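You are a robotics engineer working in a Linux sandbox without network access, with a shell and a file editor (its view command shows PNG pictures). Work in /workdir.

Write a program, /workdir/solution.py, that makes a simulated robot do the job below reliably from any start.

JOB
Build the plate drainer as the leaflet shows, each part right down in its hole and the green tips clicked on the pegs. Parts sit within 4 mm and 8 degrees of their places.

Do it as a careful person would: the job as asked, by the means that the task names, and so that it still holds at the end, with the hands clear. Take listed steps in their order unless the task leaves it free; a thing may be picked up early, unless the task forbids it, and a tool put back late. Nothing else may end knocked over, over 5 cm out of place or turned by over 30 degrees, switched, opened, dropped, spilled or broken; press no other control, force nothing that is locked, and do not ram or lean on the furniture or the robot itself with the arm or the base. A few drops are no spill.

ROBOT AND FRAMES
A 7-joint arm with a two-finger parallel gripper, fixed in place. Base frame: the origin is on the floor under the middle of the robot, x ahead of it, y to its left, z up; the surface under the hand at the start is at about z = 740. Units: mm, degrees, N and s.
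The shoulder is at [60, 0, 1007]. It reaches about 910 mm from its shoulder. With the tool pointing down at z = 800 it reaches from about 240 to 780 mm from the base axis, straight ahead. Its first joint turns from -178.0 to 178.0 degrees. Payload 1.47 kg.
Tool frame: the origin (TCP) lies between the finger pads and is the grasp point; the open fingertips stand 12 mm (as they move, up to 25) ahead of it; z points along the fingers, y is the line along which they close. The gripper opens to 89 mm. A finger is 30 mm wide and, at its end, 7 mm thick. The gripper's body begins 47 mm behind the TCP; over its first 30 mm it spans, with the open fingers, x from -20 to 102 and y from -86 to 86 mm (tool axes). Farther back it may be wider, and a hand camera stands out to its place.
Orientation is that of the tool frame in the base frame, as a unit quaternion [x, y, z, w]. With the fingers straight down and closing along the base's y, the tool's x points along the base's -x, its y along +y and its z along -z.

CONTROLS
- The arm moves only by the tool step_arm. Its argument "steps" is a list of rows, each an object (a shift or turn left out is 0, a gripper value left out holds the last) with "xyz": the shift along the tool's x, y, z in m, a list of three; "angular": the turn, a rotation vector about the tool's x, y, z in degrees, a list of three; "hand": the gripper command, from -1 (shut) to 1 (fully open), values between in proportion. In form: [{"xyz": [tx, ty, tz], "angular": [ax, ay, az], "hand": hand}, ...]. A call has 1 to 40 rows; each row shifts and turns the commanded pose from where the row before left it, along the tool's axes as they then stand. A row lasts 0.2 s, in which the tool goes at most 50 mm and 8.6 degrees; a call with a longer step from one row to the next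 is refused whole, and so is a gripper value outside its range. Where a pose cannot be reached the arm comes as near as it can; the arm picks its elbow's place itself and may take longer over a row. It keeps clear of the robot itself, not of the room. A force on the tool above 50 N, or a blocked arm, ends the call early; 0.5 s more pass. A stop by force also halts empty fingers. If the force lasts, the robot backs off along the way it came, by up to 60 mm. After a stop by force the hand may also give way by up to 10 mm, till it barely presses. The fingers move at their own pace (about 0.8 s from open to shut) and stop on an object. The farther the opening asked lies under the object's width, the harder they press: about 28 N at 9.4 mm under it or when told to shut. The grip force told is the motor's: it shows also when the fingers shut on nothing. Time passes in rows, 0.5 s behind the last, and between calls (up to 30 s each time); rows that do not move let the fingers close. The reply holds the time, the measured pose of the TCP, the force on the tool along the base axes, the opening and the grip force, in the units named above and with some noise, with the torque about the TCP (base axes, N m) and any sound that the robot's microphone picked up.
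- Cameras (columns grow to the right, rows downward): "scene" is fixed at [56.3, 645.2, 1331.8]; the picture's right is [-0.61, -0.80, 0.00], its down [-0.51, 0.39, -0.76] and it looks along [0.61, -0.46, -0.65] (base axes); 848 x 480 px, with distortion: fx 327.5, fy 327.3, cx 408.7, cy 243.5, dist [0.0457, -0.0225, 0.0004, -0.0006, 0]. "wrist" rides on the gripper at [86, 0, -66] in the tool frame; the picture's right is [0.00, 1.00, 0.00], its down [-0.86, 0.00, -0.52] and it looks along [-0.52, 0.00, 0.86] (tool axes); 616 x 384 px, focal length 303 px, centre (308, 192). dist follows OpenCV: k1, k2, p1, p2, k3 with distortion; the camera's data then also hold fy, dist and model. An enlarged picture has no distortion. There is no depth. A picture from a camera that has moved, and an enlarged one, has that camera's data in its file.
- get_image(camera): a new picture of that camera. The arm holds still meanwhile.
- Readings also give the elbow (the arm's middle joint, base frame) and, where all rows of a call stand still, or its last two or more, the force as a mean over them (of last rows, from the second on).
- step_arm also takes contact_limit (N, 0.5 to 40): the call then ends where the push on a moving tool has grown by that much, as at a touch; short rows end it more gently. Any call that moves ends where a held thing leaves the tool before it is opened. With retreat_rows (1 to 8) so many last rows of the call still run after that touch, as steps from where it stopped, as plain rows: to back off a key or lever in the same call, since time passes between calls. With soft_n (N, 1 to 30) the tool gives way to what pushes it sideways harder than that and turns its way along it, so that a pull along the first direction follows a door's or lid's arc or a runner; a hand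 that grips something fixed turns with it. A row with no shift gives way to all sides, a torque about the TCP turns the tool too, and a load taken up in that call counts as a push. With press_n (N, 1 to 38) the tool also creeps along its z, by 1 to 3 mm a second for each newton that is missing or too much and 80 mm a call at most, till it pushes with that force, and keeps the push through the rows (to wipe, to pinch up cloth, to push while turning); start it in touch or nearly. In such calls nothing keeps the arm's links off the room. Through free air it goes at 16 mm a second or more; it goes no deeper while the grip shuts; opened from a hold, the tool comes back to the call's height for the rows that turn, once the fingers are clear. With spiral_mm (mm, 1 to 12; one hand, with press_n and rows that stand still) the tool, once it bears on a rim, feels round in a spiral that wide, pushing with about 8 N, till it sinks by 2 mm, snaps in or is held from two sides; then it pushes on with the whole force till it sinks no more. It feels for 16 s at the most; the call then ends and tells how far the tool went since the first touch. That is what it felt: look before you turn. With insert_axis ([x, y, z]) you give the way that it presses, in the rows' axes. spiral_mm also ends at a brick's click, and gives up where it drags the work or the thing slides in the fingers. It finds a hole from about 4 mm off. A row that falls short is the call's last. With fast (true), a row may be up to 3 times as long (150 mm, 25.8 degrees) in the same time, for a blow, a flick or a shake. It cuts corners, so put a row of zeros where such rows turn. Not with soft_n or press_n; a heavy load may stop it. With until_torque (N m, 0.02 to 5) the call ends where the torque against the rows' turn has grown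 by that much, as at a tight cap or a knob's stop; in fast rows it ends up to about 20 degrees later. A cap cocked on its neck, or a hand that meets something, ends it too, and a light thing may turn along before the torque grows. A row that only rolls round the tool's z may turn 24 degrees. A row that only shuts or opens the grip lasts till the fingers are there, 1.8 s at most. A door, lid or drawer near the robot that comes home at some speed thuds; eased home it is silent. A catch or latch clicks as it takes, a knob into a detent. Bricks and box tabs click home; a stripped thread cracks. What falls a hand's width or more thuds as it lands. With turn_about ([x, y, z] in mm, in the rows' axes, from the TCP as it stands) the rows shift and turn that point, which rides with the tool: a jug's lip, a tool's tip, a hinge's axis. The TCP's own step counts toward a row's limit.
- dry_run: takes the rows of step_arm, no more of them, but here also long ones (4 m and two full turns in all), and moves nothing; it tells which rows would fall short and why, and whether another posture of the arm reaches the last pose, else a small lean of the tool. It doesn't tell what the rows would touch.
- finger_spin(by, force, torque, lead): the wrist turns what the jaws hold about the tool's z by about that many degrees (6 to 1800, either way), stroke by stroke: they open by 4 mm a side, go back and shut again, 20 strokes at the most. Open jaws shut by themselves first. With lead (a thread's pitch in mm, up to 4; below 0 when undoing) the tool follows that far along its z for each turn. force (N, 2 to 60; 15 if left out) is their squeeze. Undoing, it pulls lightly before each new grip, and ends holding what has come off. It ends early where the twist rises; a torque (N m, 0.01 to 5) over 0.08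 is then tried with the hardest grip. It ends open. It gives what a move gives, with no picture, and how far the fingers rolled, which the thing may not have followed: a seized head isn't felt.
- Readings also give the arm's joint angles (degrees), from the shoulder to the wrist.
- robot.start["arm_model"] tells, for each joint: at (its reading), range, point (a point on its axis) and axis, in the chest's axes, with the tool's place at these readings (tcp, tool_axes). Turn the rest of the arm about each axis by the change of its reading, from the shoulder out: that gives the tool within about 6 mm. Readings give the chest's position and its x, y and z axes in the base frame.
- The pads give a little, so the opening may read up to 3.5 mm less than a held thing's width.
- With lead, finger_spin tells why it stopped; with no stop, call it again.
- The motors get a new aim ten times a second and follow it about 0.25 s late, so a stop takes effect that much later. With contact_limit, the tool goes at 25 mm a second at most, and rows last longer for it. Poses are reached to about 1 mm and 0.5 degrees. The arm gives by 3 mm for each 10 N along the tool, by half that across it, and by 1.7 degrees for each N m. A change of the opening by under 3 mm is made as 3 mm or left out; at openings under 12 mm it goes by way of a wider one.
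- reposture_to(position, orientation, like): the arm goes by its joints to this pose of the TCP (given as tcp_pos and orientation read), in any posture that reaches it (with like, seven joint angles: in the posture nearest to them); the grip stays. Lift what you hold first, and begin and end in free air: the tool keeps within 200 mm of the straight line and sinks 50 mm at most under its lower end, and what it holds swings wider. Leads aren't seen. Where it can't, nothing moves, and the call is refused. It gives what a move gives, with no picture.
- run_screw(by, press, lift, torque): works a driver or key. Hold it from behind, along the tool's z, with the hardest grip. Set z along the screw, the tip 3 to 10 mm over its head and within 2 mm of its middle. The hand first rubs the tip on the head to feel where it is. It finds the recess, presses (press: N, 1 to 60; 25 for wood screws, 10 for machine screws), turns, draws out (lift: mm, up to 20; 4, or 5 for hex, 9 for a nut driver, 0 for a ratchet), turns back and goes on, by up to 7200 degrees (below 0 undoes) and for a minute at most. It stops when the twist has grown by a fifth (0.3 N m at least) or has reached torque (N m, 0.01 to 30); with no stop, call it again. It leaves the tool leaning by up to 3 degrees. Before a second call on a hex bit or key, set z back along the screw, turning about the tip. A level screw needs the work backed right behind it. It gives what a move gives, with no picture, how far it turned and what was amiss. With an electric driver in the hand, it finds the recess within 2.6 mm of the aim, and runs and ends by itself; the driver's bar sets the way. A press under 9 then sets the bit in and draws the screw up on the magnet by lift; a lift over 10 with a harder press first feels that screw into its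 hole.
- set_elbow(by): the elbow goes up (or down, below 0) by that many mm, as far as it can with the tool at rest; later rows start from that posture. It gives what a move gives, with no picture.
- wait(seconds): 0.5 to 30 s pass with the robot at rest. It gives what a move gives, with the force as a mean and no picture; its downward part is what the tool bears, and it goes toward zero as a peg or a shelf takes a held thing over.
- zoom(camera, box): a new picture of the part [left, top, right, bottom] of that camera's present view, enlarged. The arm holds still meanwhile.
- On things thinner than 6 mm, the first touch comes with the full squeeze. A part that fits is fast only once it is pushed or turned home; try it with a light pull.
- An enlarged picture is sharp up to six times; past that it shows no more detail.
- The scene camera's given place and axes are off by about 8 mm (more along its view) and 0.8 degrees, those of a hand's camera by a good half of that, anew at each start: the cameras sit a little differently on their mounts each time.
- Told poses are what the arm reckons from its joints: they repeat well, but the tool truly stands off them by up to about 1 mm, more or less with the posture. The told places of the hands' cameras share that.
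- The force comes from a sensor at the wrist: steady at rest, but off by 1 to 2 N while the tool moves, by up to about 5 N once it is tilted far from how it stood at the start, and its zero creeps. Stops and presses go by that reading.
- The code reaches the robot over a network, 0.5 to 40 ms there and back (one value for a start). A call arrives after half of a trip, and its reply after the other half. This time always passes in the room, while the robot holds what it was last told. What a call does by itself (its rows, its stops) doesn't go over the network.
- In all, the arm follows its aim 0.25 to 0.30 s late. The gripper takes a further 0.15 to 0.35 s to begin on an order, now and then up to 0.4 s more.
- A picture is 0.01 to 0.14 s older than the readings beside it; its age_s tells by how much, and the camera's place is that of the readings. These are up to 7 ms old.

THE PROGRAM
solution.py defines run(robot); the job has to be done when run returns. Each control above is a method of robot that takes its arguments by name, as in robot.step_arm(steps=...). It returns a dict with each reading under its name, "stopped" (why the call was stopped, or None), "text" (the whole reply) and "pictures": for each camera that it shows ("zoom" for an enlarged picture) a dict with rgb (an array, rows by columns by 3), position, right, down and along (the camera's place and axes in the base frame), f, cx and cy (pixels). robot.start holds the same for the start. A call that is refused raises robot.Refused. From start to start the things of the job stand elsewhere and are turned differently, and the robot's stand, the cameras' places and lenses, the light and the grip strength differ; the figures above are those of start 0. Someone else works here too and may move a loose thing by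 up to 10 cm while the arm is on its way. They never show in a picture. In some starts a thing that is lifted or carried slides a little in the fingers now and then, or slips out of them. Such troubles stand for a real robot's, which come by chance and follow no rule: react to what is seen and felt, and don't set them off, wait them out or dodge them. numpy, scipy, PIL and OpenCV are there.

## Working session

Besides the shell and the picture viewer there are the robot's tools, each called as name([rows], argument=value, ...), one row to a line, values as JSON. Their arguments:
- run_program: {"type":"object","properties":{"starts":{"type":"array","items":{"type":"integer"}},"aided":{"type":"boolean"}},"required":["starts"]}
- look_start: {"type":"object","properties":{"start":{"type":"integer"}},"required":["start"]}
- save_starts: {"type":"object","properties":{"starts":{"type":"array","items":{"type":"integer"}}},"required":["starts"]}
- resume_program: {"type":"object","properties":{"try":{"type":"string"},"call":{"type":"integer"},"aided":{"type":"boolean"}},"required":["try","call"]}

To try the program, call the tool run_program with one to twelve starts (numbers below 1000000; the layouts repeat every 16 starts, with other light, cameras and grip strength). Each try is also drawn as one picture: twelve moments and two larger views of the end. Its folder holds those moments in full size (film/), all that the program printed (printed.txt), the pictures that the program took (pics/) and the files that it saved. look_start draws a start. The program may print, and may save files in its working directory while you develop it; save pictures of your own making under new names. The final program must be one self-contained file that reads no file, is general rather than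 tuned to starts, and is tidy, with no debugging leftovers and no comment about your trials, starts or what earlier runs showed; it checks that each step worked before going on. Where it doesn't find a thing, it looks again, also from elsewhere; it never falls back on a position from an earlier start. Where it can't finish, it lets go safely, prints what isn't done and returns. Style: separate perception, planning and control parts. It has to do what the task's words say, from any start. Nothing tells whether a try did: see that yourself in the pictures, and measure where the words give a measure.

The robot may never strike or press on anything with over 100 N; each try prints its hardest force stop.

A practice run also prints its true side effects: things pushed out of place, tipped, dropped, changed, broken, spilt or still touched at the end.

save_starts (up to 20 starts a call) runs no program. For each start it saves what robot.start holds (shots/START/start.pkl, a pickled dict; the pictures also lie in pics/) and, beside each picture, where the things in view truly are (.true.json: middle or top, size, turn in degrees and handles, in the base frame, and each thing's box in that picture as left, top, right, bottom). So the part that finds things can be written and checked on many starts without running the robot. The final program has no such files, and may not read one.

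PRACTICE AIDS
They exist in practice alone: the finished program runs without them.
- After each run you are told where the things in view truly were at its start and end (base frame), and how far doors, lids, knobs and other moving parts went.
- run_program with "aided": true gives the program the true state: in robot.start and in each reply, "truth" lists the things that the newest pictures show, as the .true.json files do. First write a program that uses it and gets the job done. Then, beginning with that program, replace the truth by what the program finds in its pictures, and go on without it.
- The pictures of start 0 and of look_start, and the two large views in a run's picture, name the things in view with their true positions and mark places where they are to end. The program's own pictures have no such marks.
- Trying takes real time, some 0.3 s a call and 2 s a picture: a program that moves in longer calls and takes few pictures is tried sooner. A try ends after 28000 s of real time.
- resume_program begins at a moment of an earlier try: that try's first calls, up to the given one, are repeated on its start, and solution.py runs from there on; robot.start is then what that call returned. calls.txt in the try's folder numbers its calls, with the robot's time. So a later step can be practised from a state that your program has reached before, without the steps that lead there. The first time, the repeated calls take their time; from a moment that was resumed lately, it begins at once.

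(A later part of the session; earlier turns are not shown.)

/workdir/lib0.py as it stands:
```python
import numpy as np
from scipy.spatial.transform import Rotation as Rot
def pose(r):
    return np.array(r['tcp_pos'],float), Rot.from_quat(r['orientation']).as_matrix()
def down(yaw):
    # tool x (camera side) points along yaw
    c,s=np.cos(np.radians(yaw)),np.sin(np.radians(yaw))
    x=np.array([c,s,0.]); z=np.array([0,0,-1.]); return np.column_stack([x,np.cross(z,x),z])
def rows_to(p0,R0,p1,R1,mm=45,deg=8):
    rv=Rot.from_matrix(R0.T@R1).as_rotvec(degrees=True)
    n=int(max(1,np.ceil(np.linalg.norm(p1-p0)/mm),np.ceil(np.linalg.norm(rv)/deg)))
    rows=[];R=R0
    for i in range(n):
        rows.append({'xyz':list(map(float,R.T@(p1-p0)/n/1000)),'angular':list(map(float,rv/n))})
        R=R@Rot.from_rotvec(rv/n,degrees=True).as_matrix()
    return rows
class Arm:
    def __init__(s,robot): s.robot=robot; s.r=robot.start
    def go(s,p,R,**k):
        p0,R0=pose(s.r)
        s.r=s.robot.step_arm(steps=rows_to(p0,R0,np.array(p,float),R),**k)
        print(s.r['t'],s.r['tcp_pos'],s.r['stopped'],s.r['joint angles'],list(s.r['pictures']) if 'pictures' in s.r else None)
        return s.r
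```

run_program(starts=[0], aided=true)

```text
start 0: the program ran to its end; ended at 2 s after 7 calls; force stops 0; side effects: none; picture: runs/002_start0/film.png
truly, at the start (base frame, mm): tall plate hoop middle [490.0, 558.0, 804.0], turned -90.0 degrees; tall plate hoop middle [490.0, 492.0, 804.0], turned -90.0 degrees; tall plate hoop middle [490.0, 459.0, 804.0], turned -90.0 degrees; tall plate hoop middle [490.0, 393.0, 804.0], turned -90.0 degrees; low saucer hoop middle [490.0, 522.0, 788.0], turned -90.0 degrees; low saucer hoop middle [490.0, 423.0, 788.0], turned -90.0 degrees; low saucer hoop middle [490.0, 357.0, 788.0], turned -90.0 degrees; glass peg middle [445.0, -80.0, 807.0], turned -90.0 degrees; glass peg middle [445.0, -136.0, 807.0], turned -90.0 degrees; glass peg middle [445.0, -192.0, 807.0], turned -90.0 degrees; glass peg middle [445.0, -248.0, 807.0], turned -90.0 degrees; cutlery pot middle [726.0, -227.0, 768.0], turned 90.0 degrees; pot drain insert middle [565.0, -230.0, 809.0], turned 33.0 degrees; peg tip middle [302.0, -67.0, 751.0], turned -9.0 degrees; peg tip middle [304.0, -163.0, 751.0], turned 109.0 degrees; peg tip middle [368.0, -226.0, 761.0], turned 91.0 degrees
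truly, at the end (base frame, mm): tall plate hoop middle [490.0, 558.0, 804.0], turned -90.0 degrees; tall plate hoop middle [490.0, 492.0, 804.0], turned -90.0 degrees; tall plate hoop middle [490.0, 459.0, 804.0], turned -90.0 degrees; tall plate hoop middle [490.0, 393.0, 804.0], turned -90.0 degrees; low saucer hoop middle [490.0, 522.0, 788.0], turned -90.0 degrees; low saucer hoop middle [490.0, 423.0, 788.0], turned -90.0 degrees; low saucer hoop middle [490.0, 357.0, 788.0], turned -90.0 degrees; glass peg middle [445.0, -80.0, 807.0], turned -90.0 degrees; glass peg middle [445.0, -136.0, 807.0], turned -90.0 degrees; glass peg middle [445.0, -192.0, 807.0], turned -90.0 degrees; glass peg middle [445.0, -248.0, 807.0], turned -90.0 degrees; cutlery pot middle [726.0, -227.0, 768.0], turned 90.0 degrees; pot drain insert middle [565.0, -230.0, 809.0], turned 33.0 degrees; peg tip middle [302.0, -67.0, 751.0], turned -9.0 degrees; peg tip middle [304.0, -163.0, 751.0], turned 109.0 degrees; peg tip middle [368.0, -226.0, 761.0], turned 91.0 degrees
3.35 times; it has an f, cx and cy of its own
{'position': array([  56.3,  645.2, 1331.8]), 'right': array([-0.6067, -0.795 ,  0.    ]), 'down': array([-0.5148,  0.3929, -0.762 ]), 'along': array([ 0.6057, -0.4623, -0.6476]), 'f': 1096.2, 'cx': 436.0, 'cy': 493.4, 'age_s': 0.097} (482, 848, 3)
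1.5 [559.6, 130.2, 1050.3] None [84.2, -21.2, -59.7, 120.6, -36.1, 51.4, -139.1] []
t: 1.5
tcp_pos: [559.6, 130.2, 1050.3]
orientation: [0.001, 0.977, 0.0, 0.215]
wrist_force: [-0.2, -0.2, 0.0]
torque: [0.02, -0.04, 0.03]
width: 88.8
gripper_force: 0.0
joint angles: [84.2, -21.2, -59.7, 120.6, -36.1, 51.4, -139.1]
elbow: [96.9, -85.0, 1290.1]
joints allow a turn about the tool's z of: [330.0, -50.0]
chest position: [0.1, 0.2, 1007.1]
chest axes: [[1.0, 0.0, 0.0], [0.0, 1.0, 0.0], [0.0, 0.0, 1.0]]
{'position': array([ 453.4,  131. , 1074.6]), 'right': array([8.e-04, 1.e+00, 8.e-04]), 'down': array([ 0.5566, -0.0012,  0.8308]), 'along': array([ 8.308e-01, -2.000e-04, -5.566e-01]), 'f': 727.3, 'cx': 63.2, 'cy': 52.8, 'age_s': 0.044} (384, 616, 3)
```

```bash
cd /workdir; ls -R runs/002_start0; cat runs/002_start0/calls.txt; head -c 1500 runs/002_start0/printed.txt
```

```text
runs/002_start0:
calls.txt
film
film.png
pics
printed.txt
solution.py

runs/002_start0/film:
00_0s.png
01_0s.png
02_0s.png
03_0s.png
04_0s.png
05_0s.png
06_2s.png
07_2s.png
08_2s.png
09_2s.png
10_2s.png
11_2s.png

runs/002_start0/pics:
000_scene.json
000_scene.png
000_wrist.json
000_wrist.png
001_zoom.json
001_zoom.png
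003_wrist.json
003_wrist.png
004_zoom.json
004_zoom.png
005_zoom.json
005_zoom.png
006_zoom.json
006_zoom.png
007_zoom.json
007_zoom.png
1 0.1 s zoom
2 1.5 s step_arm
3 1.5 s get_image
4 1.5 s zoom
5 1.6 s zoom
6 1.6 s zoom
7 1.7 s zoom
3.35 times; it has an f, cx and cy of its own
{'position': array([  56.3,  645.2, 1331.8]), 'right': array([-0.6067, -0.795 ,  0.    ]), 'down': array([-0.5148,  0.3929, -0.762 ]), 'along': array([ 0.6057, -0.4623, -0.6476]), 'f': 1096.2, 'cx': 436.0, 'cy': 493.4, 'age_s': 0.097} (482, 848, 3)
1.5 [559.6, 130.2, 1050.3] None [84.2, -21.2, -59.7, 120.6, -36.1, 51.4, -139.1] []
t: 1.5
tcp_pos: [559.6, 130.2, 1050.3]
orientation: [0.001, 0.977, 0.0, 0.215]
wrist_force: [-0.2, -0.2, 0.0]
torque: [0.02, -0.04, 0.03]
width: 88.8
gripper_force: 0.0
joint angles: [84.2, -21.2, -59.7, 120.6, -36.1, 51.4, -139.1]
elbow: [96.9, -85.0, 1290.1]
joints allow a turn about the tool's z of: [330.0, -50.0]
chest position: [0.1, 0.2, 1007.1]
chest axes: [[1.0, 0.0, 0.0], [0.0, 1.0, 0.0], [0.0, 0.0, 1.0]]
{'position': array([ 453.4,  131. , 1074.6]), 'right': array([8.e-04, 1.e+00, 8.e-04]), 'down': array([ 0.5566, -0.0012,  0.8308]), 'along': array([ 8.308e-01, -2.000e-04, -5.566e-01]), 'f': 727.3, 'cx': 63.2, 'cy': 52.8, 'age_s': 0.044} (384, 616, 3)
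```

View /workdir/runs/002_start0/film.png

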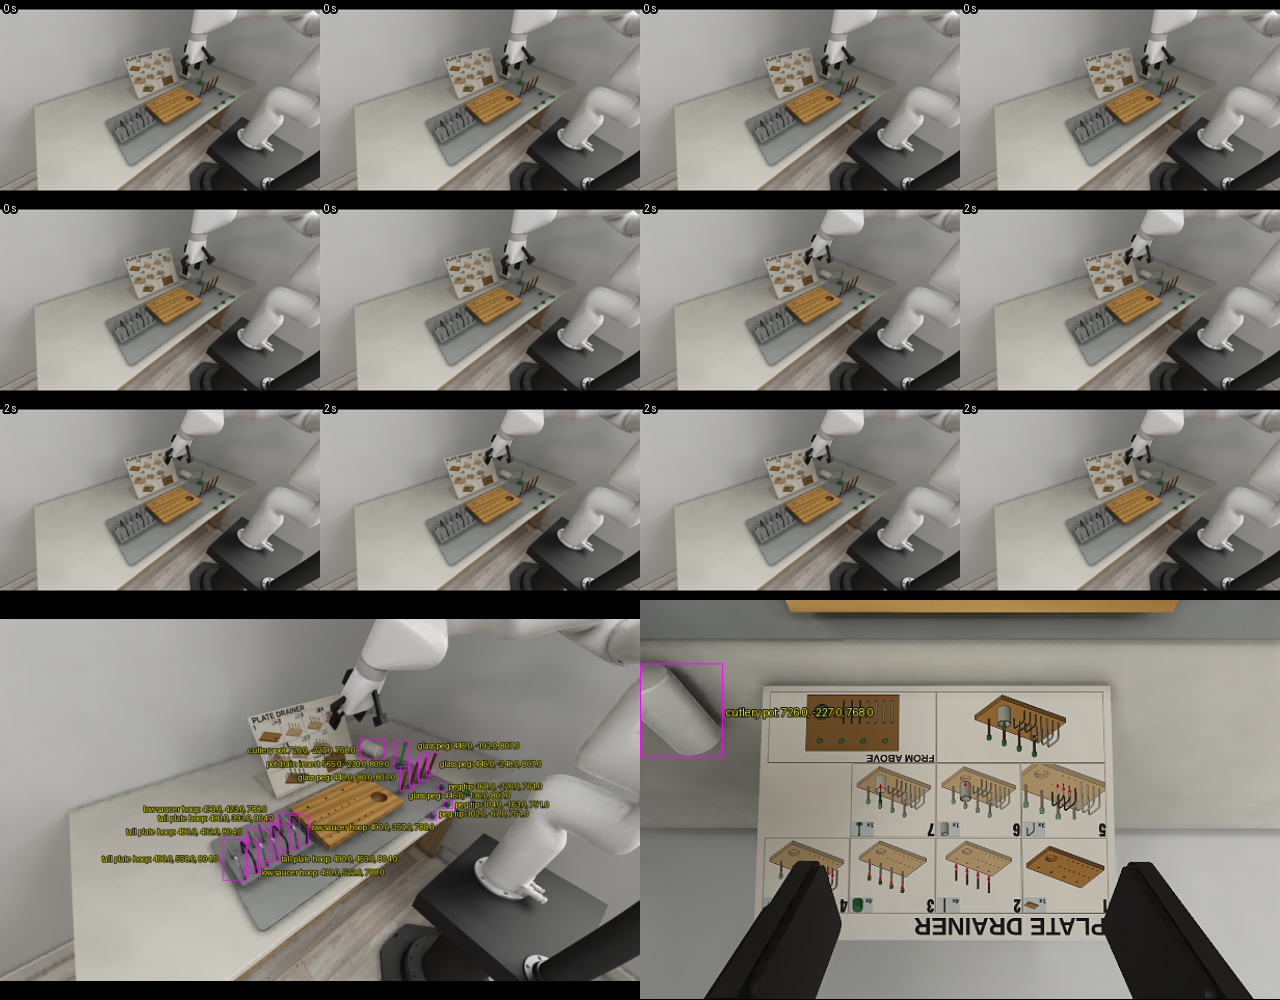

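```bash
cd /workdir; python3 -c "
import cv2,numpy as np
im=[cv2.imread(f'runs/002_start0/pics/00{i}_zoom.png') for i in (4,5,6,7)]
m=np.vstack([np.hstack(im[:2]),np.hstack(im[2:])])[::-1,::-1]
cv2.imwrite('tmp/leaf.png',cv2.resize(m,None,fx=1.4,fy=1.4,interpolation=cv2.INTER_CUBIC))
"
```

```text
(no output)
```

View /workdir/tmp/leaf.png

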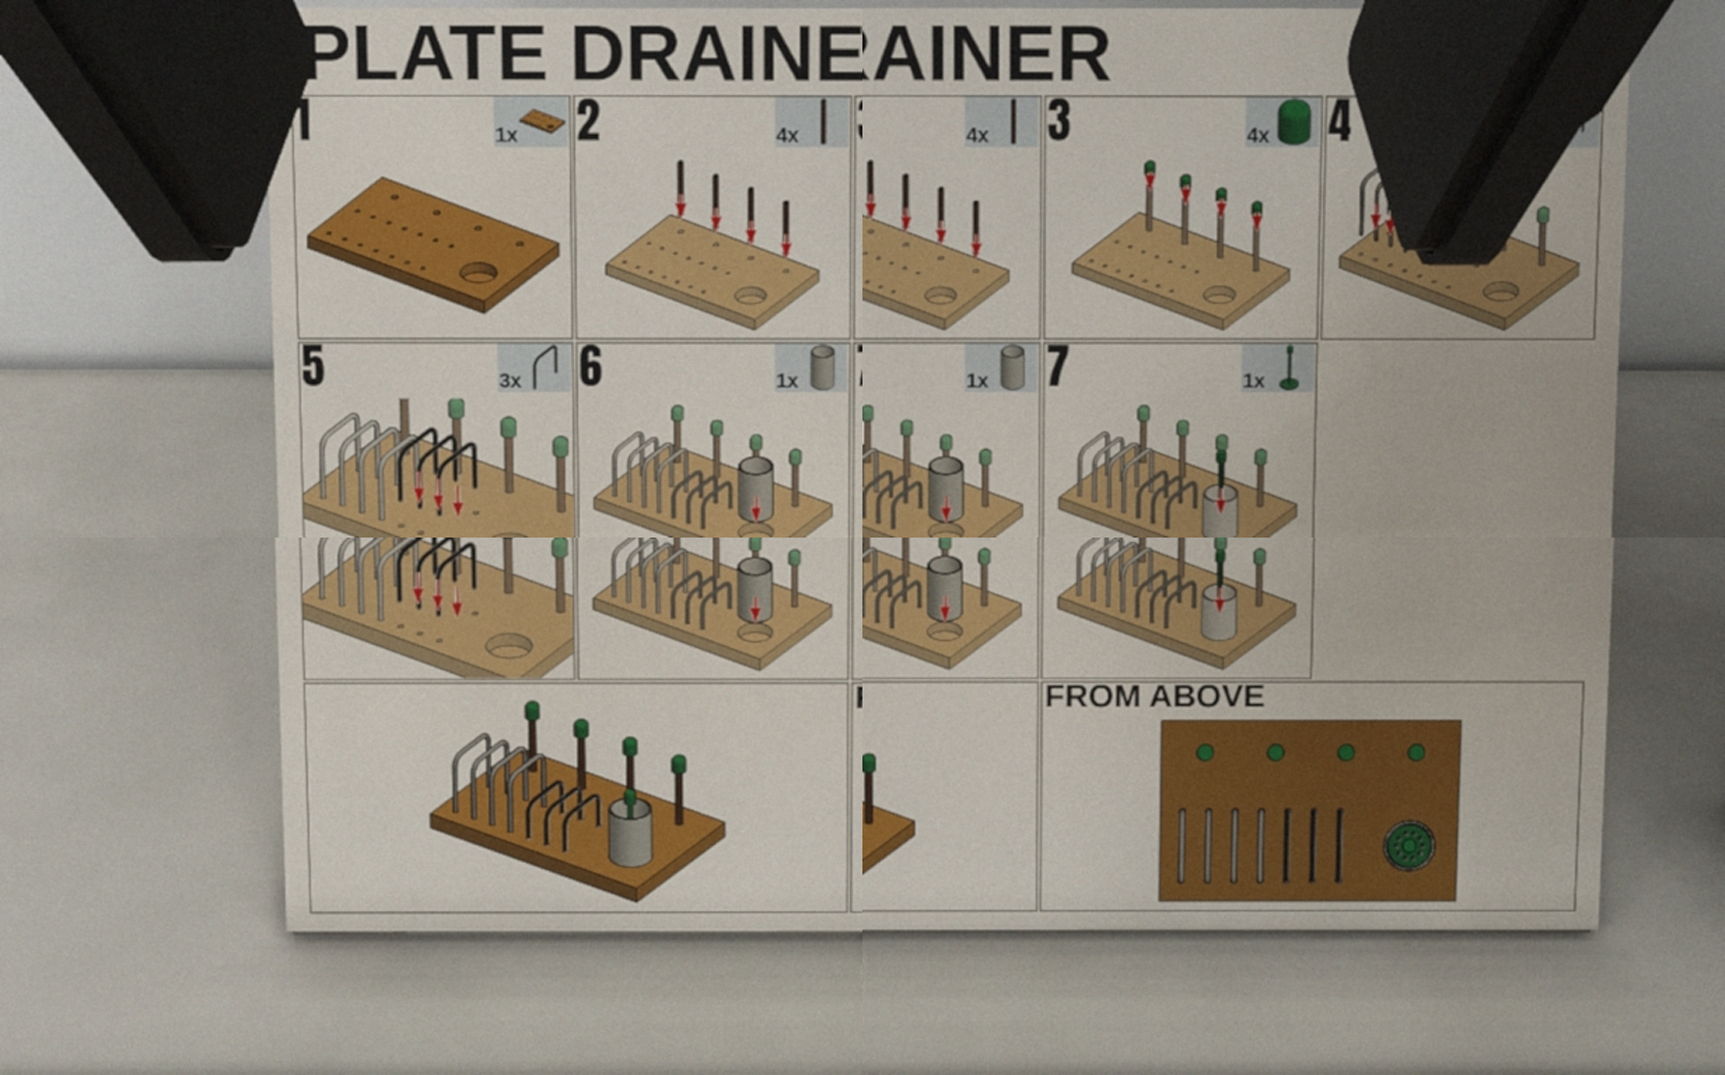

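View /workdir/runs/002_start0/pics/001_zoom.png

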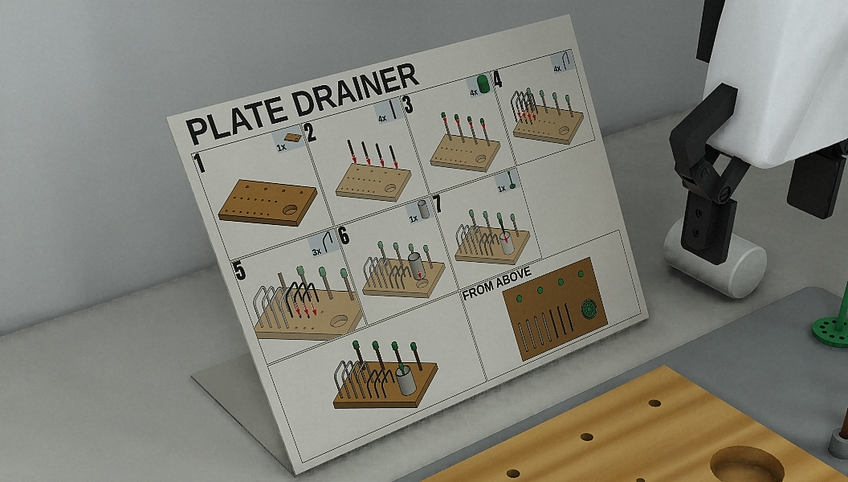

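```bash
cd /workdir; cat lib0.py > solution.py; cat >> solution.py <<'EOF'
import pickle
def cam_pose(target,dist,yaw,pitch):
    # tool pose so that the camera looks at target from dist; pitch: tool tilt about its y
    R=down(yaw)@Rot.from_rotvec([0,pitch,0],degrees=True).as_matrix()
    along=R@np.array([-0.5185,0,0.8551])
    return np.array(target)-dist*along-R@np.array([86,0,-66.]),R
def run(robot):
    a=Arm(robot); log=[]
    def pic(box=None):
        r=robot.get_image(camera='wrist') if box is None else robot.zoom(camera='wrist',box=box)
        log.append(r); return r
    B=[490,140,772]
    for yaw,pitch,d in [(180,0,330),(180,25,300),(135,10,300),(90,15,300),(45,10,300),(0,20,300)]:
        a.go(*cam_pose(B,d,yaw,pitch)); pic()
    a.go(*cam_pose(B,330,90,0))
    a.go(*cam_pose([490,440,800],260,120,0)); pic(); pic([180,60,436,220])
    a.go(*cam_pose([490,440,800],260,180,0)); pic(); pic([180,60,436,220])
    a.go(*cam_pose([490,140,772],260,180,25)); pic([180,60,436,220])
    a.go(*cam_pose([445,-130,830],260,180,0)); pic(); pic([180,60,436,220])
    a.go(*cam_pose([335,-160,760],220,180,10)); pic(); pic([180,60,436,220])
    a.go(*cam_pose([445,-130,830],300,180,0));
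    a.go(*cam_pose([620,-230,800],280,180,0)); pic(); pic([180,60,436,220])
    for h in (0,-0.5,-0.8,-1):
        r=robot.step_arm(steps=[{'hand':h}]); print(h,r['width'],r['gripper_force'],r['t']); pic()
    pickle.dump(log,open('log.pkl','wb'))
EOF
```

```text
(no output)
```

run_program(starts=[0])

```text
start 0: the program ran to its end; ended at 36 s after 39 calls; force stops 0; side effects: none; picture: runs/003_start0/film.png
truly, at the start (base frame, mm): tall plate hoop middle [490.0, 558.0, 804.0], turned -90.0 degrees; tall plate hoop middle [490.0, 492.0, 804.0], turned -90.0 degrees; tall plate hoop middle [490.0, 459.0, 804.0], turned -90.0 degrees; tall plate hoop middle [490.0, 393.0, 804.0], turned -90.0 degrees; low saucer hoop middle [490.0, 522.0, 788.0], turned -90.0 degrees; low saucer hoop middle [490.0, 423.0, 788.0], turned -90.0 degrees; low saucer hoop middle [490.0, 357.0, 788.0], turned -90.0 degrees; glass peg middle [445.0, -80.0, 807.0], turned -90.0 degrees; glass peg middle [445.0, -136.0, 807.0], turned -90.0 degrees; glass peg middle [445.0, -192.0, 807.0], turned -90.0 degrees; glass peg middle [445.0, -248.0, 807.0], turned -90.0 degrees; cutlery pot middle [726.0, -227.0, 768.0], turned 90.0 degrees; pot drain insert middle [565.0, -230.0, 809.0], turned 33.0 degrees; peg tip middle [302.0, -67.0, 751.0], turned -9.0 degrees; peg tip middle [304.0, -163.0, 751.0], turned 109.0 degrees; peg tip middle [368.0, -226.0, 761.0], turned 91.0 degrees
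truly, at the end (base frame, mm): tall plate hoop middle [490.0, 558.0, 804.0], turned -90.0 degrees; tall plate hoop middle [490.0, 492.0, 804.0], turned -90.0 degrees; tall plate hoop middle [490.0, 459.0, 804.0], turned -90.0 degrees; tall plate hoop middle [490.0, 393.0, 804.0], turned -90.0 degrees; low saucer hoop middle [490.0, 522.0, 788.0], turned -90.0 degrees; low saucer hoop middle [490.0, 423.0, 788.0], turned -90.0 degrees; low saucer hoop middle [490.0, 357.0, 788.0], turned -90.0 degrees; glass peg middle [445.0, -80.0, 807.0], turned -90.0 degrees; glass peg middle [445.0, -136.0, 807.0], turned -90.0 degrees; glass peg middle [445.0, -192.0, 807.0], turned -90.0 degrees; glass peg middle [445.0, -248.0, 807.0], turned -90.0 degrees; cutlery pot middle [726.0, -227.0, 768.0], turned 90.0 degrees; pot drain insert middle [565.0, -230.0, 809.0], turned 33.0 degrees; peg tip middle [302.0, -67.0, 751.0], turned -9.0 degrees; peg tip middle [304.0, -163.0, 751.0], turned 109.0 degrees; peg tip middle [368.0, -226.0, 761.0], turned 91.0 degrees
1.0 [405.0, 140.1, 988.2] None [80.9, -32.4, -49.5, 131.9, -25.4, 72.2, -135.4] []
2.6 [507.5, 140.7, 973.9] None [147.5, -34.2, -117.1, 87.7, -17.2, 98.1, -147.3] []
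4.6 [464.4, 164.2, 971.7] None [123.0, 8.7, -108.6, 118.2, 17.9, 71.1, -127.9] []
6.5 [490.6, 158.2, 974.1] None [120.5, 14.9, -111.6, 122.0, 31.8, 64.8, -96.0] []
8.3 [514.5, 165.3, 972.0] None [109.8, 27.6, -101.4, 120.5, 38.1, 62.3, -53.3] []
10.2 [490.3, 138.9, 974.5] None [121.6, 49.9, -113.1, 134.6, 52.7, 57.0, -18.3] []
13.2 [489.7, 225.0, 988.1] None [106.9, 20.1, -88.2, 110.2, 21.5, 70.3, -78.7] []
15.8 [465.6, 482.2, 956.7] None [83.7, 44.3, -54.7, 71.9, 35.1, 80.4, -88.4] []
18.9 [440.6, 440.5, 956.7] None [86.7, 30.3, -48.7, 88.5, 23.4, 72.0, -145.2] []
21.8 [512.3, 140.9, 933.5] None [39.0, 25.7, -30.9, 90.8, 16.2, 92.6, -175.6] []
25.9 [395.2, -130.6, 986.9] None [-108.0, 74.9, 122.8, 129.6, -56.7, 103.3, -149.5] []
27.1 [328.9, -160.0, 885.8] None [-117.6, 80.5, 111.8, 140.5, -62.9, 105.2, -153.5] []
29.4 [376.4, -130.8, 1019.7] None [-109.6, 73.5, 127.8, 127.6, -52.2, 107.1, -150.5] []
31.0 [560.1, -231.2, 973.5] None [-81.7, 68.3, 102.3, 90.8, -67.5, 101.3, -166.4] []
0 44.0 0.1 32.5
-0.5 22.0 0.0 33.8
-0.8 8.4 0.1 35.2
-1 0.0 23.1 36.4
```

```bash
cd /workdir; ls runs/003_start0 runs/003_start0/pics | tr '\n' ' '
```

```text
runs/003_start0: calls.txt film film.png log.pkl pics printed.txt solution.py  runs/003_start0/pics: 000_scene.json 000_scene.png 000_wrist.json 000_wrist.png 002_wrist.json 002_wrist.png 004_wrist.json 004_wrist.png 006_wrist.json 006_wrist.png 009_wrist.json 009_wrist.png 011_wrist.json 011_wrist.png 013_wrist.json 013_wrist.png 017_wrist.json 017_wrist.png 018_zoom.json 018_zoom.png 021_wrist.json 021_wrist.png 022_zoom.json 022_zoom.png 024_zoom.json 024_zoom.png 027_wrist.json 027_wrist.png 028_zoom.json 028_zoom.png 030_wrist.json 030_wrist.png 031_zoom.json 031_zoom.png 035_wrist.json 035_wrist.png 036_zoom.json 036_zoom.png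 038_wrist.json 038_wrist.png 040_wrist.json 040_wrist.png 042_wrist.json 042_wrist.png 045_wrist.json 045_wrist.png 
```

```bash
cd /workdir; cat > mont.py <<'EOF'
import sys,cv2,numpy as np,os
def mont(files,out,cols=3,scale=1.0,label=True):
    ims=[]
    for f in files:
        im=cv2.imread(f) if isinstance(f,str) else f
        if scale!=1: im=cv2.resize(im,None,fx=scale,fy=scale,interpolation=cv2.INTER_AREA if scale<1 else cv2.INTER_CUBIC)
        im=im.copy()
        if label and isinstance(f,str): cv2.putText(im,os.path.basename(f)[:-4],(3,14),0,0.5,(0,0,255),1)
        ims.append(im)
    h=max(i.shape[0] for i in ims); w=max(i.shape[1] for i in ims)
    rows=(len(ims)+cols-1)//cols
    M=np.zeros((rows*h,cols*w,3),np.uint8)
    for k,i in enumerate(ims): M[k//cols*h:k//cols*h+i.shape[0],k%cols*w:k%cols*w+i.shape[1]]=i
    cv2.imwrite(out,M)
if __name__=='__main__':
    mont(sys.argv[4:],sys.argv[1],int(sys.argv[2]),float(sys.argv[3]))
EOF
P=runs/003_start0/pics; python3 mont.py tmp/m.png 3 1 $P/{017_wrist,018_zoom,021_wrist,022_zoom,024_zoom,027_wrist,028_zoom,030_wrist,031_zoom,035_wrist,036_zoom,042_wrist}.png
```

```text
(no output)
```

View /workdir/tmp/m.png

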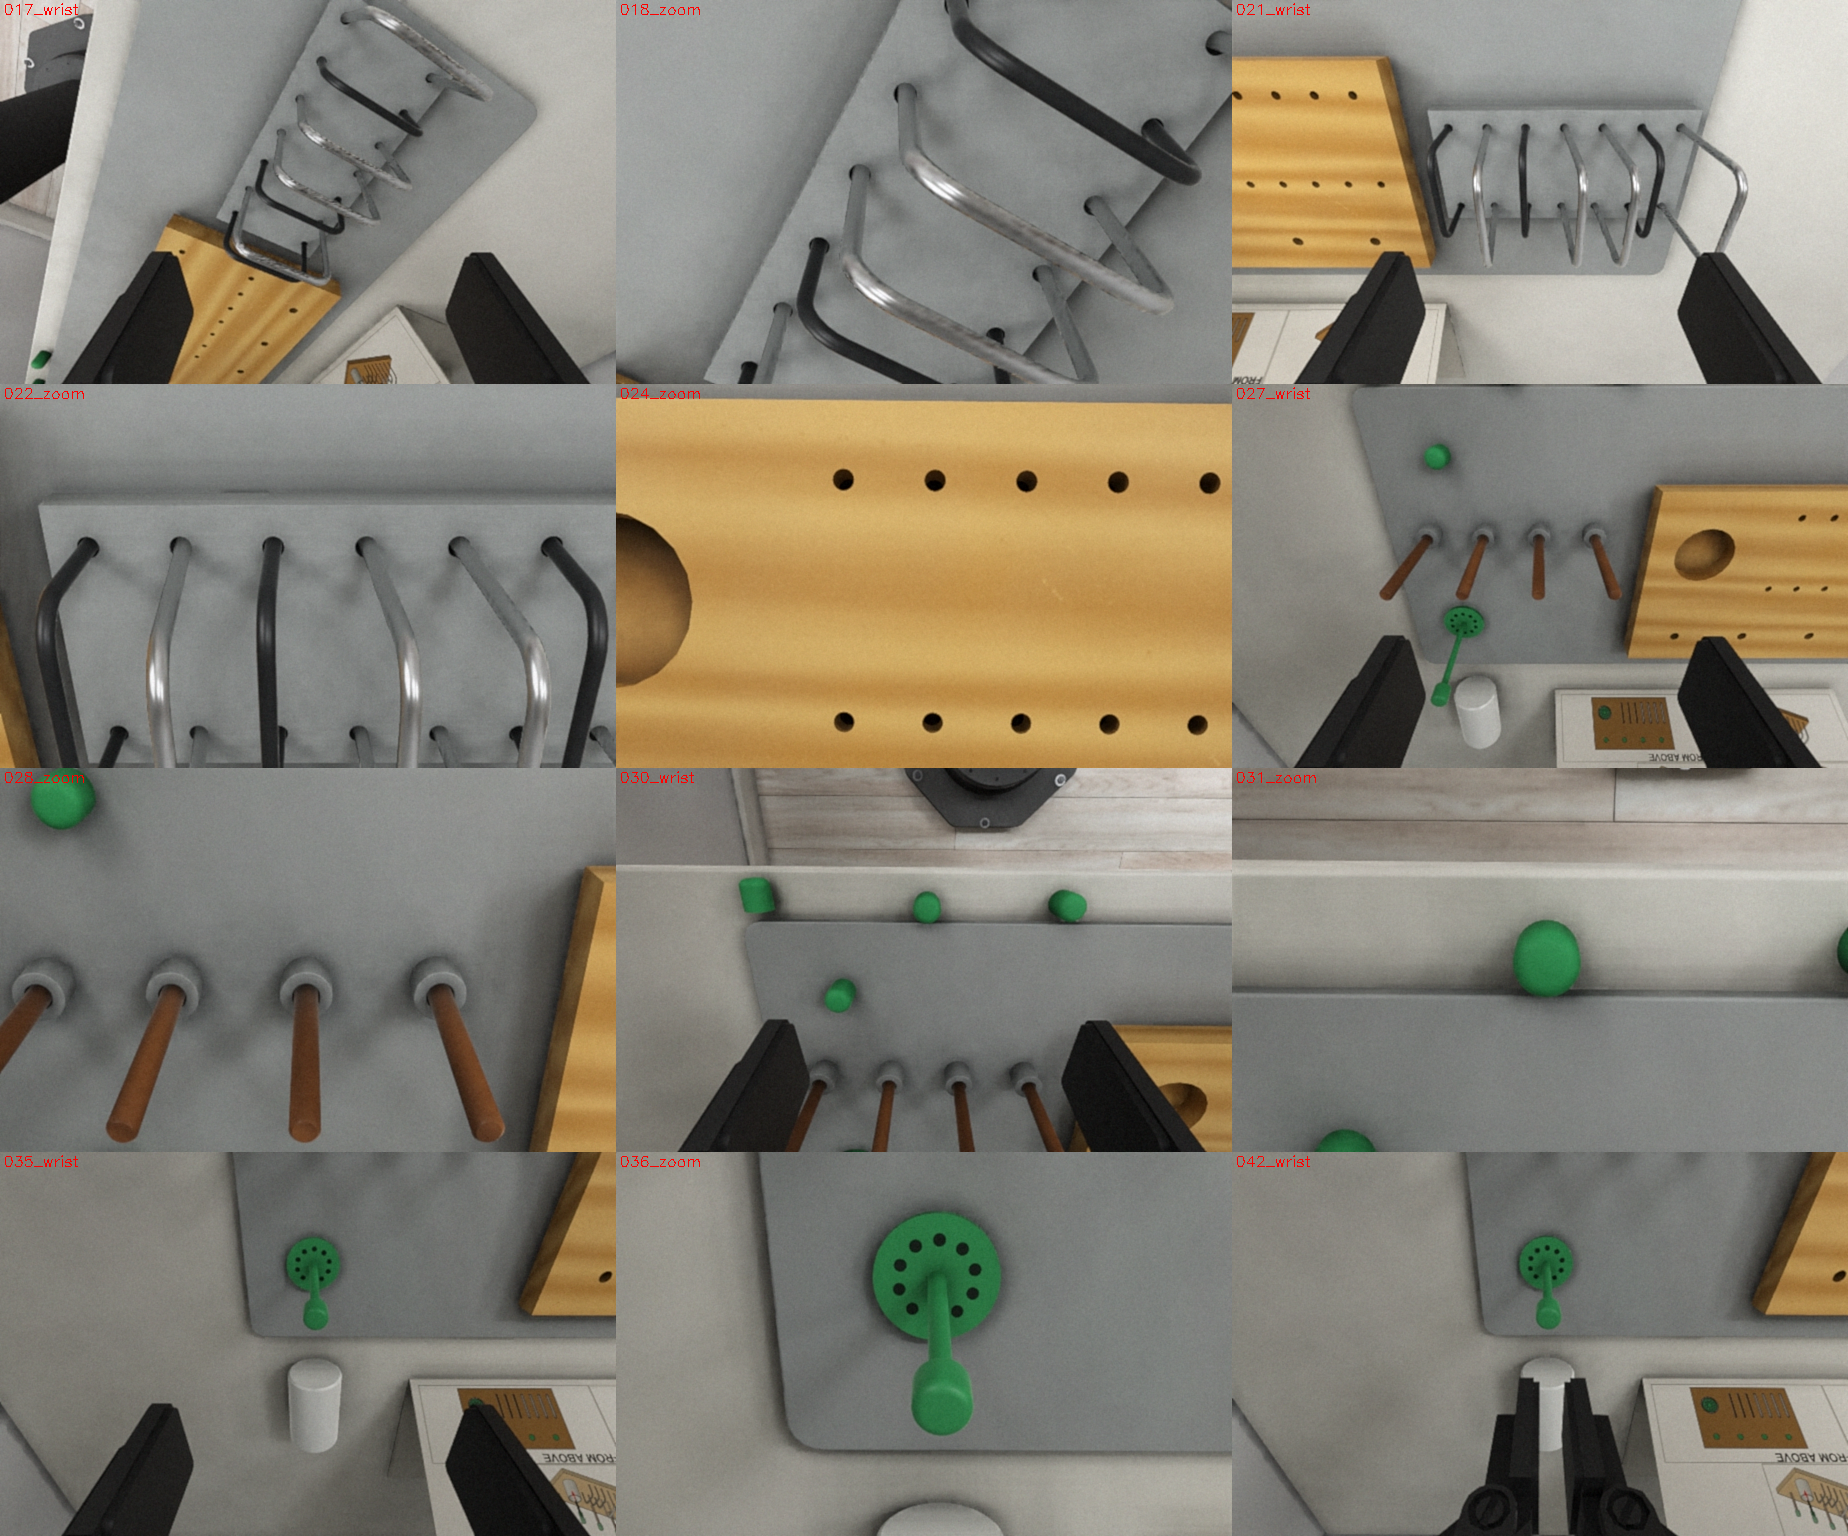

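```bash
cd /workdir; cat > ba0.py <<'EOF'
import pickle,numpy as np,cv2
from scipy.spatial.transform import Rotation as Rot
from scipy.optimize import least_squares
log=pickle.load(open('runs/003_start0/log.pkl','rb'))
def cam(r):
    p=list(r['pictures'].values())[0]
    R=np.column_stack([p['right'],p['down'],p['along']]); U,_,V=np.linalg.svd(R)
    return p,np.array(p['position']),U@V
for r in log[:8]:
    p,c,R=cam(r); Rt=Rot.from_quat(r['orientation']).as_matrix()
    print(np.round(Rt.T@(c-np.array(r['tcp_pos'])),2),np.round((Rt.T@R)[:,2],4),np.round((Rt.T@R)[:,0],4),p['age_s'])
def holes(rgb):
    im=rgb.astype(np.float32); R,G,B=im[...,0],im[...,1],im[...,2]
    wood=((R-B)/(R+1)>0.35)&(G/(R+1)>0.62)&(R>110)
    n,lab,st,_=cv2.connectedComponentsWithStats(wood.astype(np.uint8)); k=1+np.argmax(st[1:,4])
    m=(lab==k).astype(np.uint8)
    cs,_=cv2.findContours(m,cv2.RETR_EXTERNAL,cv2.CHAIN_APPROX_NONE); full=np.zeros_like(m); cv2.drawContours(full,cs,-1,1,-1)
    n,lab,st,ce=cv2.connectedComponentsWithStats(full-m); out=[]
    for i in range(1,n):
        if st[i,4]<10: continue
        mm=(lab==i).astype(np.uint8); d=cv2.dilate(mm,np.ones((5,5))); ring=cv2.dilate(d,np.ones((5,5)))-d
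        bg=np.median(R[ring>0]); lo=0.45*bg
        w=np.clip((bg*0.95-R)/(bg*0.95-lo),0,1)*d
        yy,xx=np.mgrid[:R.shape[0],:R.shape[1]]
        out.append(((w*xx).sum()/w.sum(),(w*yy).sum()/w.sum(),w.sum()))
    return np.array(out)
def ray(p,c,R,uv):
    d=np.column_stack([(uv[:,0]+.5-p['cx'])/p['f'],(uv[:,1]+.5-p['cy'])/p['f'],np.ones(len(uv))])@R.T
    return d
obs=[]
for r in log[:6]:
    p,c,R=cam(r); h=holes(p['rgb']); d=ray(p,c,R,h); P=c+d*((772-c[2])/d[:,2])[:,None]
    obs.append((p,c,R,h,P)); print(len(h))
ref=max(obs,key=lambda o:len(o[3]))[4]; ref=ref[np.lexsort((ref[:,1],np.round(ref[:,0]/25)))]
print(np.round(ref,1))
M=[]
for p,c,R,h,P in obs:
    D=np.linalg.norm(P[:,None]-ref[None],axis=2); j=D.argmin(1); ok=(D.min(1)<14)&(h[:,2]<300); M.append((h[ok],j[ok]))
def res(x,usef=True):
    dR=Rot.from_rotvec(x[:3]).as_matrix(); out=[]
    pts=np.column_stack([x[8:].reshape(-1,2),np.full(len(ref),x[6])])
    for (p,c,R,_,_),(h,j) in zip(obs,M):
        q=(pts[j]-(c+R@x[3:6]))@(R@dR); f=p['f']*(1+x[7]*usef)
        out.append((q[:,:2]/q[:,2:]*f+[p['cx'],p['cy']]-.5-h[:,:2]).ravel())
    return np.concatenate(out+[1e-3*(x[8:]-ref[:,:2].ravel()),[x[7]*1e-3]])
for usef in (0,1):
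    s=least_squares(res,np.r_[np.zeros(6),772,0,ref[:,:2].ravel()],args=(usef,),loss='soft_l1',f_scale=.5,x_scale='jac')
    print('rms',np.sqrt(np.mean(s.fun**2)),np.degrees(s.x[:3]),s.x[3:8]); 
    if not usef: print(np.round(s.x[8:].reshape(-1,2),2)); pickle.dump(s.x,open('tmp/cal0.pkl','wb'))
EOF
python3 ba0.py
```

```text
Traceback (most recent call last):
  File "/workdir/ba0.py", line 10, in <module>
    p,c,R=cam(r); Rt=Rot.from_quat(r['orientation']).as_matrix()
                                   ~^^^^^^^^^^^^^^^
KeyError: 'orientation'
```

```bash
cd /workdir; python3 -c "
import pickle
log=pickle.load(open('runs/003_start0/log.pkl','rb'))
print({k:v for k,v in log[0].items() if k!='pictures'}); print({k:v for k,v in log[7].items() if k!='pictures'})"
sed -i '/^for r in log\[:8\]/,+2d' ba0.py; python3 ba0.py
```

```text
{'stopped': None, 'text': 'taken', 'taken': ''}
{'stopped': None, 'text': '2.40 times; it has an f, cx and cy of its own', '2.40 times; it has an f, cx and cy of its own': ''}
19
19
18
19
19
18
[[415.  114.  772. ]
 [415.  145.2 772. ]
 [415.2 176.7 772. ]
 [415.3 207.9 772. ]
 [415.5 239.3 772. ]
 [415.6 270.5 772. ]
 [415.7 302.  772. ]
 [448.8  27.2 772. ]
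 [498.1 113.9 772. ]
 [498.2 145.1 772. ]
 [498.2 176.3 772. ]
 [498.3 207.6 772. ]
 [498.3 238.9 772. ]
 [498.4 270.2 772. ]
 [498.5 301.4 772. ]
 [568.5  25.4 772. ]
 [568.5 108.6 772. ]
 [568.7 191.8 772. ]
 [568.8 275.1 772. ]]
rms 0.17027418830479224 [-0.48508511 -0.11764673  0.17786986] [-3.76838744e+00  1.95092456e+00 -2.48697872e+00  7.76143717e+02
 -5.80589660e-16]
[[417.46 109.49]
 [417.66 140.84]
 [417.86 172.22]
 [418.08 203.58]
 [418.34 234.92]
 [418.61 266.26]
 [418.85 297.55]
 [448.75  27.17]
 [501.17 108.91]
 [501.31 140.28]
 [501.46 171.69]
 [501.63 203.09]
 [501.81 234.46]
 [501.97 265.82]
 [502.14 297.22]
 [571.91  19.4 ]
 [572.33 103.22]
 [572.73 186.95]
 [573.14 270.68]]
rms 0.1657929437467755 [-0.41011299 -0.11893139  0.14390382] [-3.79163904e+00  2.36443655e+00 -1.72148419e+00  7.76197224e+02
 -9.06787192e-03]
```

```bash
cd /workdir; python3 - <<'EOF'
s=open('ba0.py').read()
s=s.replace("for r in log[:6]:","log.append(pickle.load(open('shots/0/start.pkl','rb'))); del log[-1]['pictures']['scene']\nfor r in log[:6]+[log[i] for i in (6,8,10,11,-1)]:")
s=s.replace("ref=max(obs,key=lambda o:len(o[3]))[4]","ref=obs[0][4]").replace("(h[:,2]<300)","(h[:,2]<600)").replace("print(np.round(ref,1))","")
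s+="""
    k=0
    for (h,j) in M:
        e=s.fun[k:k+2*len(h)].reshape(-1,2); k+=2*len(h); print(len(h),np.round(e.mean(0),2),np.round(e.std(0),2))
print(obs[8][3], obs[8][0]['f'],obs[8][1])
"""
open('ba0.py','w').write(s)
EOF
python3 ba0.py | tail -60
```

```text
10
11
9
19
rms 0.18965413013020277 [-0.3441366  -0.09978323 -0.14935918] [-3.77686607e+00  2.76559239e+00  1.03043882e+01  7.76321710e+02
  2.12978341e-18]
[[420.64 110.39]
 [420.66 140.43]
 [420.66 170.46]
 [420.69 200.49]
 [420.75 230.48]
 [420.89 260.53]
 [420.91 290.59]
 [448.75  27.17]
 [500.76 110.36]
 [500.73 140.38]
 [500.7  170.41]
 [500.7  200.44]
 [500.69 230.46]
 [500.71 260.52]
 [500.71 290.59]
 [568.97  25.14]
 [568.91 105.3 ]
 [568.84 185.37]
 [568.78 265.56]]
18 [-0.26  0.02] [0.09 0.07]
18 [ 0.52 -0.19] [0.1  0.08]
17 [-0.04  0.08] [0.06 0.06]
18 [-0.2  -0.26] [0.05 0.04]
18 [0.29 0.07] [0.07 0.05]
17 [-0.06  0.04] [0.08 0.06]
6 [0.02 0.06] [0.09 0.02]
10 [ 0.02 -0.07] [0.06 0.07]
10 [-0.    0.17] [0.05 0.03]
8 [ 0.03 -0.  ] [0.09 0.1 ]
18 [-0.16 -0.01] [0.06 0.04]
rms 0.1892309242924237 [-0.32274    -0.10813783 -0.14751236] [-3.73473775e+00  2.85440316e+00  1.08221967e+01  7.76265870e+02
 -1.62678883e-03]
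18 [-0.26  0.02] [0.1  0.07]
18 [ 0.52 -0.17] [0.1  0.08]
17 [-0.04  0.07] [0.06 0.06]
18 [-0.21 -0.26] [0.05 0.05]
18 [0.29 0.07] [0.07 0.05]
17 [-0.06  0.05] [0.08 0.06]
6 [0.04 0.05] [0.08 0.02]
10 [ 0.01 -0.08] [0.05 0.07]
10 [0.   0.16] [0.06 0.03]
8 [ 0.03 -0.01] [0.09 0.11]
18 [-0.18  0.  ] [0.06 0.04]
[[226.95000055  95.16913809 364.77575684]
 [318.65457459  96.06053805 365.75918579]
 [410.31251231  96.9537534  364.90100098]
 [501.88542774  97.84900979 363.90515137]
 [593.32518746  98.79417571 365.76922607]
 [ 38.03429943 286.43676042  10.25160694]
 [227.69011898 337.5202588  321.66867065]
 [316.10279486 338.21555193 322.44567871]
 [404.46281717 338.93555029 322.22155762]
 [492.81725735 339.72857848 322.59802246]
 [581.06450408 340.46740569 322.60705566]] 727.3 [ 462.6  140.9 1031. ]
```

```bash
cd /workdir
cat lib0.py > solution.py; cat >> solution.py <<'EOF'
import pickle
def run(robot):
    a=Arm(robot); log=[]
    def pic(box=None,camera='wrist'):
        r=robot.get_image(camera=camera) if box is None else robot.zoom(camera=camera,box=box)
        r['arm']=a.r; log.append(r); return r
    def hand(w):
        a.r=robot.step_arm(steps=[{'hand':w/44.4-1}]); print('hand',w,a.r['width'],a.r['gripper_force'],a.r['t'],a.r['tcp_pos'])
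    sc=robot.start['pictures']['scene']
    P=np.array([380,380,1120.]); q=P+[0,0,50]-sc['position']; u=sc['cx']+sc['f']*q@sc['right']/(q@sc['along']); v=sc['cy']+sc['f']*q@sc['down']/(q@sc['along'])
    box=[int(u-140),int(max(0,v-80)),int(u+140),int(max(0,v-80))+160]
    a.go(P,down(140))
    for w in (88,30,6):
        hand(w); pic(box,'scene')
    a.go(P,down(50)); pic(box,'scene'); hand(88); pic(box,'scene')
    for i in range(3): a.go(P,down(50))
    for i in range(3):
        a.r=robot.step_arm(steps=[{}]); print(a.r['tcp_pos'],a.r['orientation'])
    hand(30)
    a.go([445,-80,950],down(0)); a.go([445,-80,950],down(0)); pic()
    a.go([445,-80,865],down(0)); pic(); hand(0); pic()
    a.go([445,-80,950],down(0)); print(a.r['text']); pic([208,130,408,384])
    a.go([568,25,950],down(0)); a.go([568,25,897],down(0));a.go([568,25,897],down(0)); pic(); pic([208,130,408,384])
    a.r=robot.step_arm(steps=[{'xyz':[0,0,0.005]}]*8,contact_limit=6); print(a.r['text'])
    pic()
    a.r=robot.step_arm(steps=[{}]*3,press_n=10,spiral_mm=3); print(a.r['text'])
    pic(); hand(30); pic()
    a.go([568,25,950],down(0)); pic()
    pickle.dump(log,open('log.pkl','wb'))
EOF
```

```text
(no output)
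```

run_program(starts=[0])

```text
start 0: the program ran to its end; ended at 52 s after 40 calls; force stops 0; side effects: none; picture: runs/004_start0/film.png
truly, at the start (base frame, mm): tall plate hoop middle [490.0, 558.0, 804.0], turned -90.0 degrees; tall plate hoop middle [490.0, 492.0, 804.0], turned -90.0 degrees; tall plate hoop middle [490.0, 459.0, 804.0], turned -90.0 degrees; tall plate hoop middle [490.0, 393.0, 804.0], turned -90.0 degrees; low saucer hoop middle [490.0, 522.0, 788.0], turned -90.0 degrees; low saucer hoop middle [490.0, 423.0, 788.0], turned -90.0 degrees; low saucer hoop middle [490.0, 357.0, 788.0], turned -90.0 degrees; glass peg middle [445.0, -80.0, 807.0], turned -90.0 degrees; glass peg middle [445.0, -136.0, 807.0], turned -90.0 degrees; glass peg middle [445.0, -192.0, 807.0], turned -90.0 degrees; glass peg middle [445.0, -248.0, 807.0], turned -90.0 degrees; cutlery pot middle [726.0, -227.0, 768.0], turned 90.0 degrees; pot drain insert middle [565.0, -230.0, 809.0], turned 33.0 degrees; peg tip middle [302.0, -67.0, 751.0], turned -9.0 degrees; peg tip middle [304.0, -163.0, 751.0], turned 109.0 degrees; peg tip middle [368.0, -226.0, 761.0], turned 91.0 degrees
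truly, at the end (base frame, mm): tall plate hoop middle [490.0, 559.0, 804.0], turned -90.0 degrees; tall plate hoop middle [490.0, 493.0, 804.0], turned -90.0 degrees; tall plate hoop middle [490.0, 460.0, 804.0], turned -90.0 degrees; tall plate hoop middle [490.0, 394.0, 804.0], turned -90.0 degrees; low saucer hoop middle [490.0, 522.0, 788.0], turned -90.0 degrees; low saucer hoop middle [490.0, 423.0, 788.0], turned -90.0 degrees; low saucer hoop middle [490.0, 357.0, 788.0], turned -90.0 degrees; glass peg middle [568.0, 26.0, 815.0], turned -76.0 degrees; glass peg middle [445.0, -136.0, 807.0], turned -90.0 degrees; glass peg middle [445.0, -192.0, 807.0], turned -90.0 degrees; glass peg middle [445.0, -248.0, 807.0], turned -90.0 degrees; cutlery pot middle [726.0, -227.0, 768.0], turned 90.0 degrees; pot drain insert middle [565.0, -230.0, 809.0], turned 33.0 degrees; peg tip middle [302.0, -67.0, 751.0], turned -9.0 degrees; peg tip middle [304.0, -163.0, 751.0], turned 109.0 degrees; peg tip middle [368.0, -226.0, 761.0], turned 91.0 degrees
ne [93.1, 7.1, -47.0, 85.9, 4.8, 89.4, -4.0] []
[380.6, 379.8, 1119.9] [0.905, 0.425, 0.001, 0.003]
[380.5, 379.8, 1119.9] [0.905, 0.425, 0.001, 0.003]
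[380.6, 379.8, 1119.9] [0.905, 0.425, 0.001, 0.003]
hand 30 29.6 0.1 17.0 [380.6, 379.8, 1119.9]
20.6 [442.6, -79.0, 949.1] None [63.1, -37.2, -64.6, 132.1, -35.4, 70.1, 17.7] []
22.2 [444.7, -80.6, 950.3] None [63.0, -37.0, -64.5, 132.0, -35.6, 69.9, 17.6] []
23.3 [443.9, -79.8, 864.7] None [70.6, -32.7, -79.5, 139.0, -40.1, 55.4, 18.9] []
hand 0 10.0 27.5 25.1 [444.3, -79.8, 864.9]
26.1 [445.7, -79.9, 949.9] None [63.6, -36.8, -65.1, 131.6, -35.1, 70.0, 17.2] []
t: 26.1
tcp_pos: [445.7, -79.9, 949.9]
orientation: [1.0, 0.001, -0.001, -0.001]
wrist_force: [-0.4, 0.0, 0.1]
torque: [0.0, -0.08, 0.01]
width: 10.0
gripper_force: 27.9
joint angles: [63.6, -36.8, -65.1, 131.6, -35.1, 70.0, 17.2]
elbow: [32.0, -162.1, 1255.2]
joints allow a turn about the tool's z of: [180.0, -220.0]
chest position: [0.1, 0.2, 1007.1]
chest axes: [[1.0, 0.0, 0.0], [0.0, 1.0, 0.0], [0.0, 0.0, 1.0]]
27.6 [568.3, 24.6, 950.3] None [116.2, -26.6, -103.2, 108.3, -28.0, 67.9, 22.9] []
28.6 [567.5, 25.7, 896.3] None [119.7, -30.1, -108.3, 113.1, -33.3, 61.0, 26.3] []
29.4 [568.2, 24.9, 897.4] None [119.7, -30.2, -108.3, 112.8, -33.2, 61.3, 26.1] []
t: 30.7
tcp_pos: [568.4, 24.1, 890.2]
orientation: [1.0, 0.0, 0.003, 0.003]
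wrist_force: [-0.2, -0.2, 0.0]
torque: [0.05, -0.03, 0.02]
width: 10.0
gripper_force: 27.8
joint angles: [120.1, -30.7, -109.0, 113.4, -34.2, 60.2, 26.7]
elbow: [184.8, -117.1, 1250.1]
joints allow a turn about the tool's z of: [160.0, -220.0]
chest position: [0.1, 0.2, 1007.1]
chest axes: [[1.0, 0.0, 0.0], [0.0, 1.0, 0.0], [0.0, 0.0, 1.0]]
stopped in row 4: the force on the tool changed by as much as was asked; the commanded pose now lies on the row's line, as far along as the tool got
t: 49.1
tcp_pos: [572.5, 25.5, 870.9]
orientation: [1.0, -0.005, 0.003, -0.001]
wrist_force: [-1.8, -0.1, 8.2]
mean force: [-0.28, -0.37, 7.31]
torque: [-0.01, 0.12, 0.02]
width: 9.6
gripper_force: 27.8
joint angles: [121.9, -33.9, -110.8, 113.5, -37.4, 58.8, 29.3]
elbow: [196.1, -126.2, 1239.8]
joints allow a turn about the tool's z of: [160.0, -220.0]
the tool went since the first touch: [2.6, 0.6, -1.6]
chest position: [-0.1, 0.2, 1007.1]
chest axes: [[1.0, 0.0, 0.0002], [0.0, 1.0, 0.0], [-0.0002, 0.0, 1.0]]
hand 30 29.6 0.1 50.7 [572.4, 25.4, 870.9]
51.8 [566.8, 24.2, 946.3] None [115.0, -28.6, -101.4, 108.9, -30.4, 68.1, 23.9] []
```

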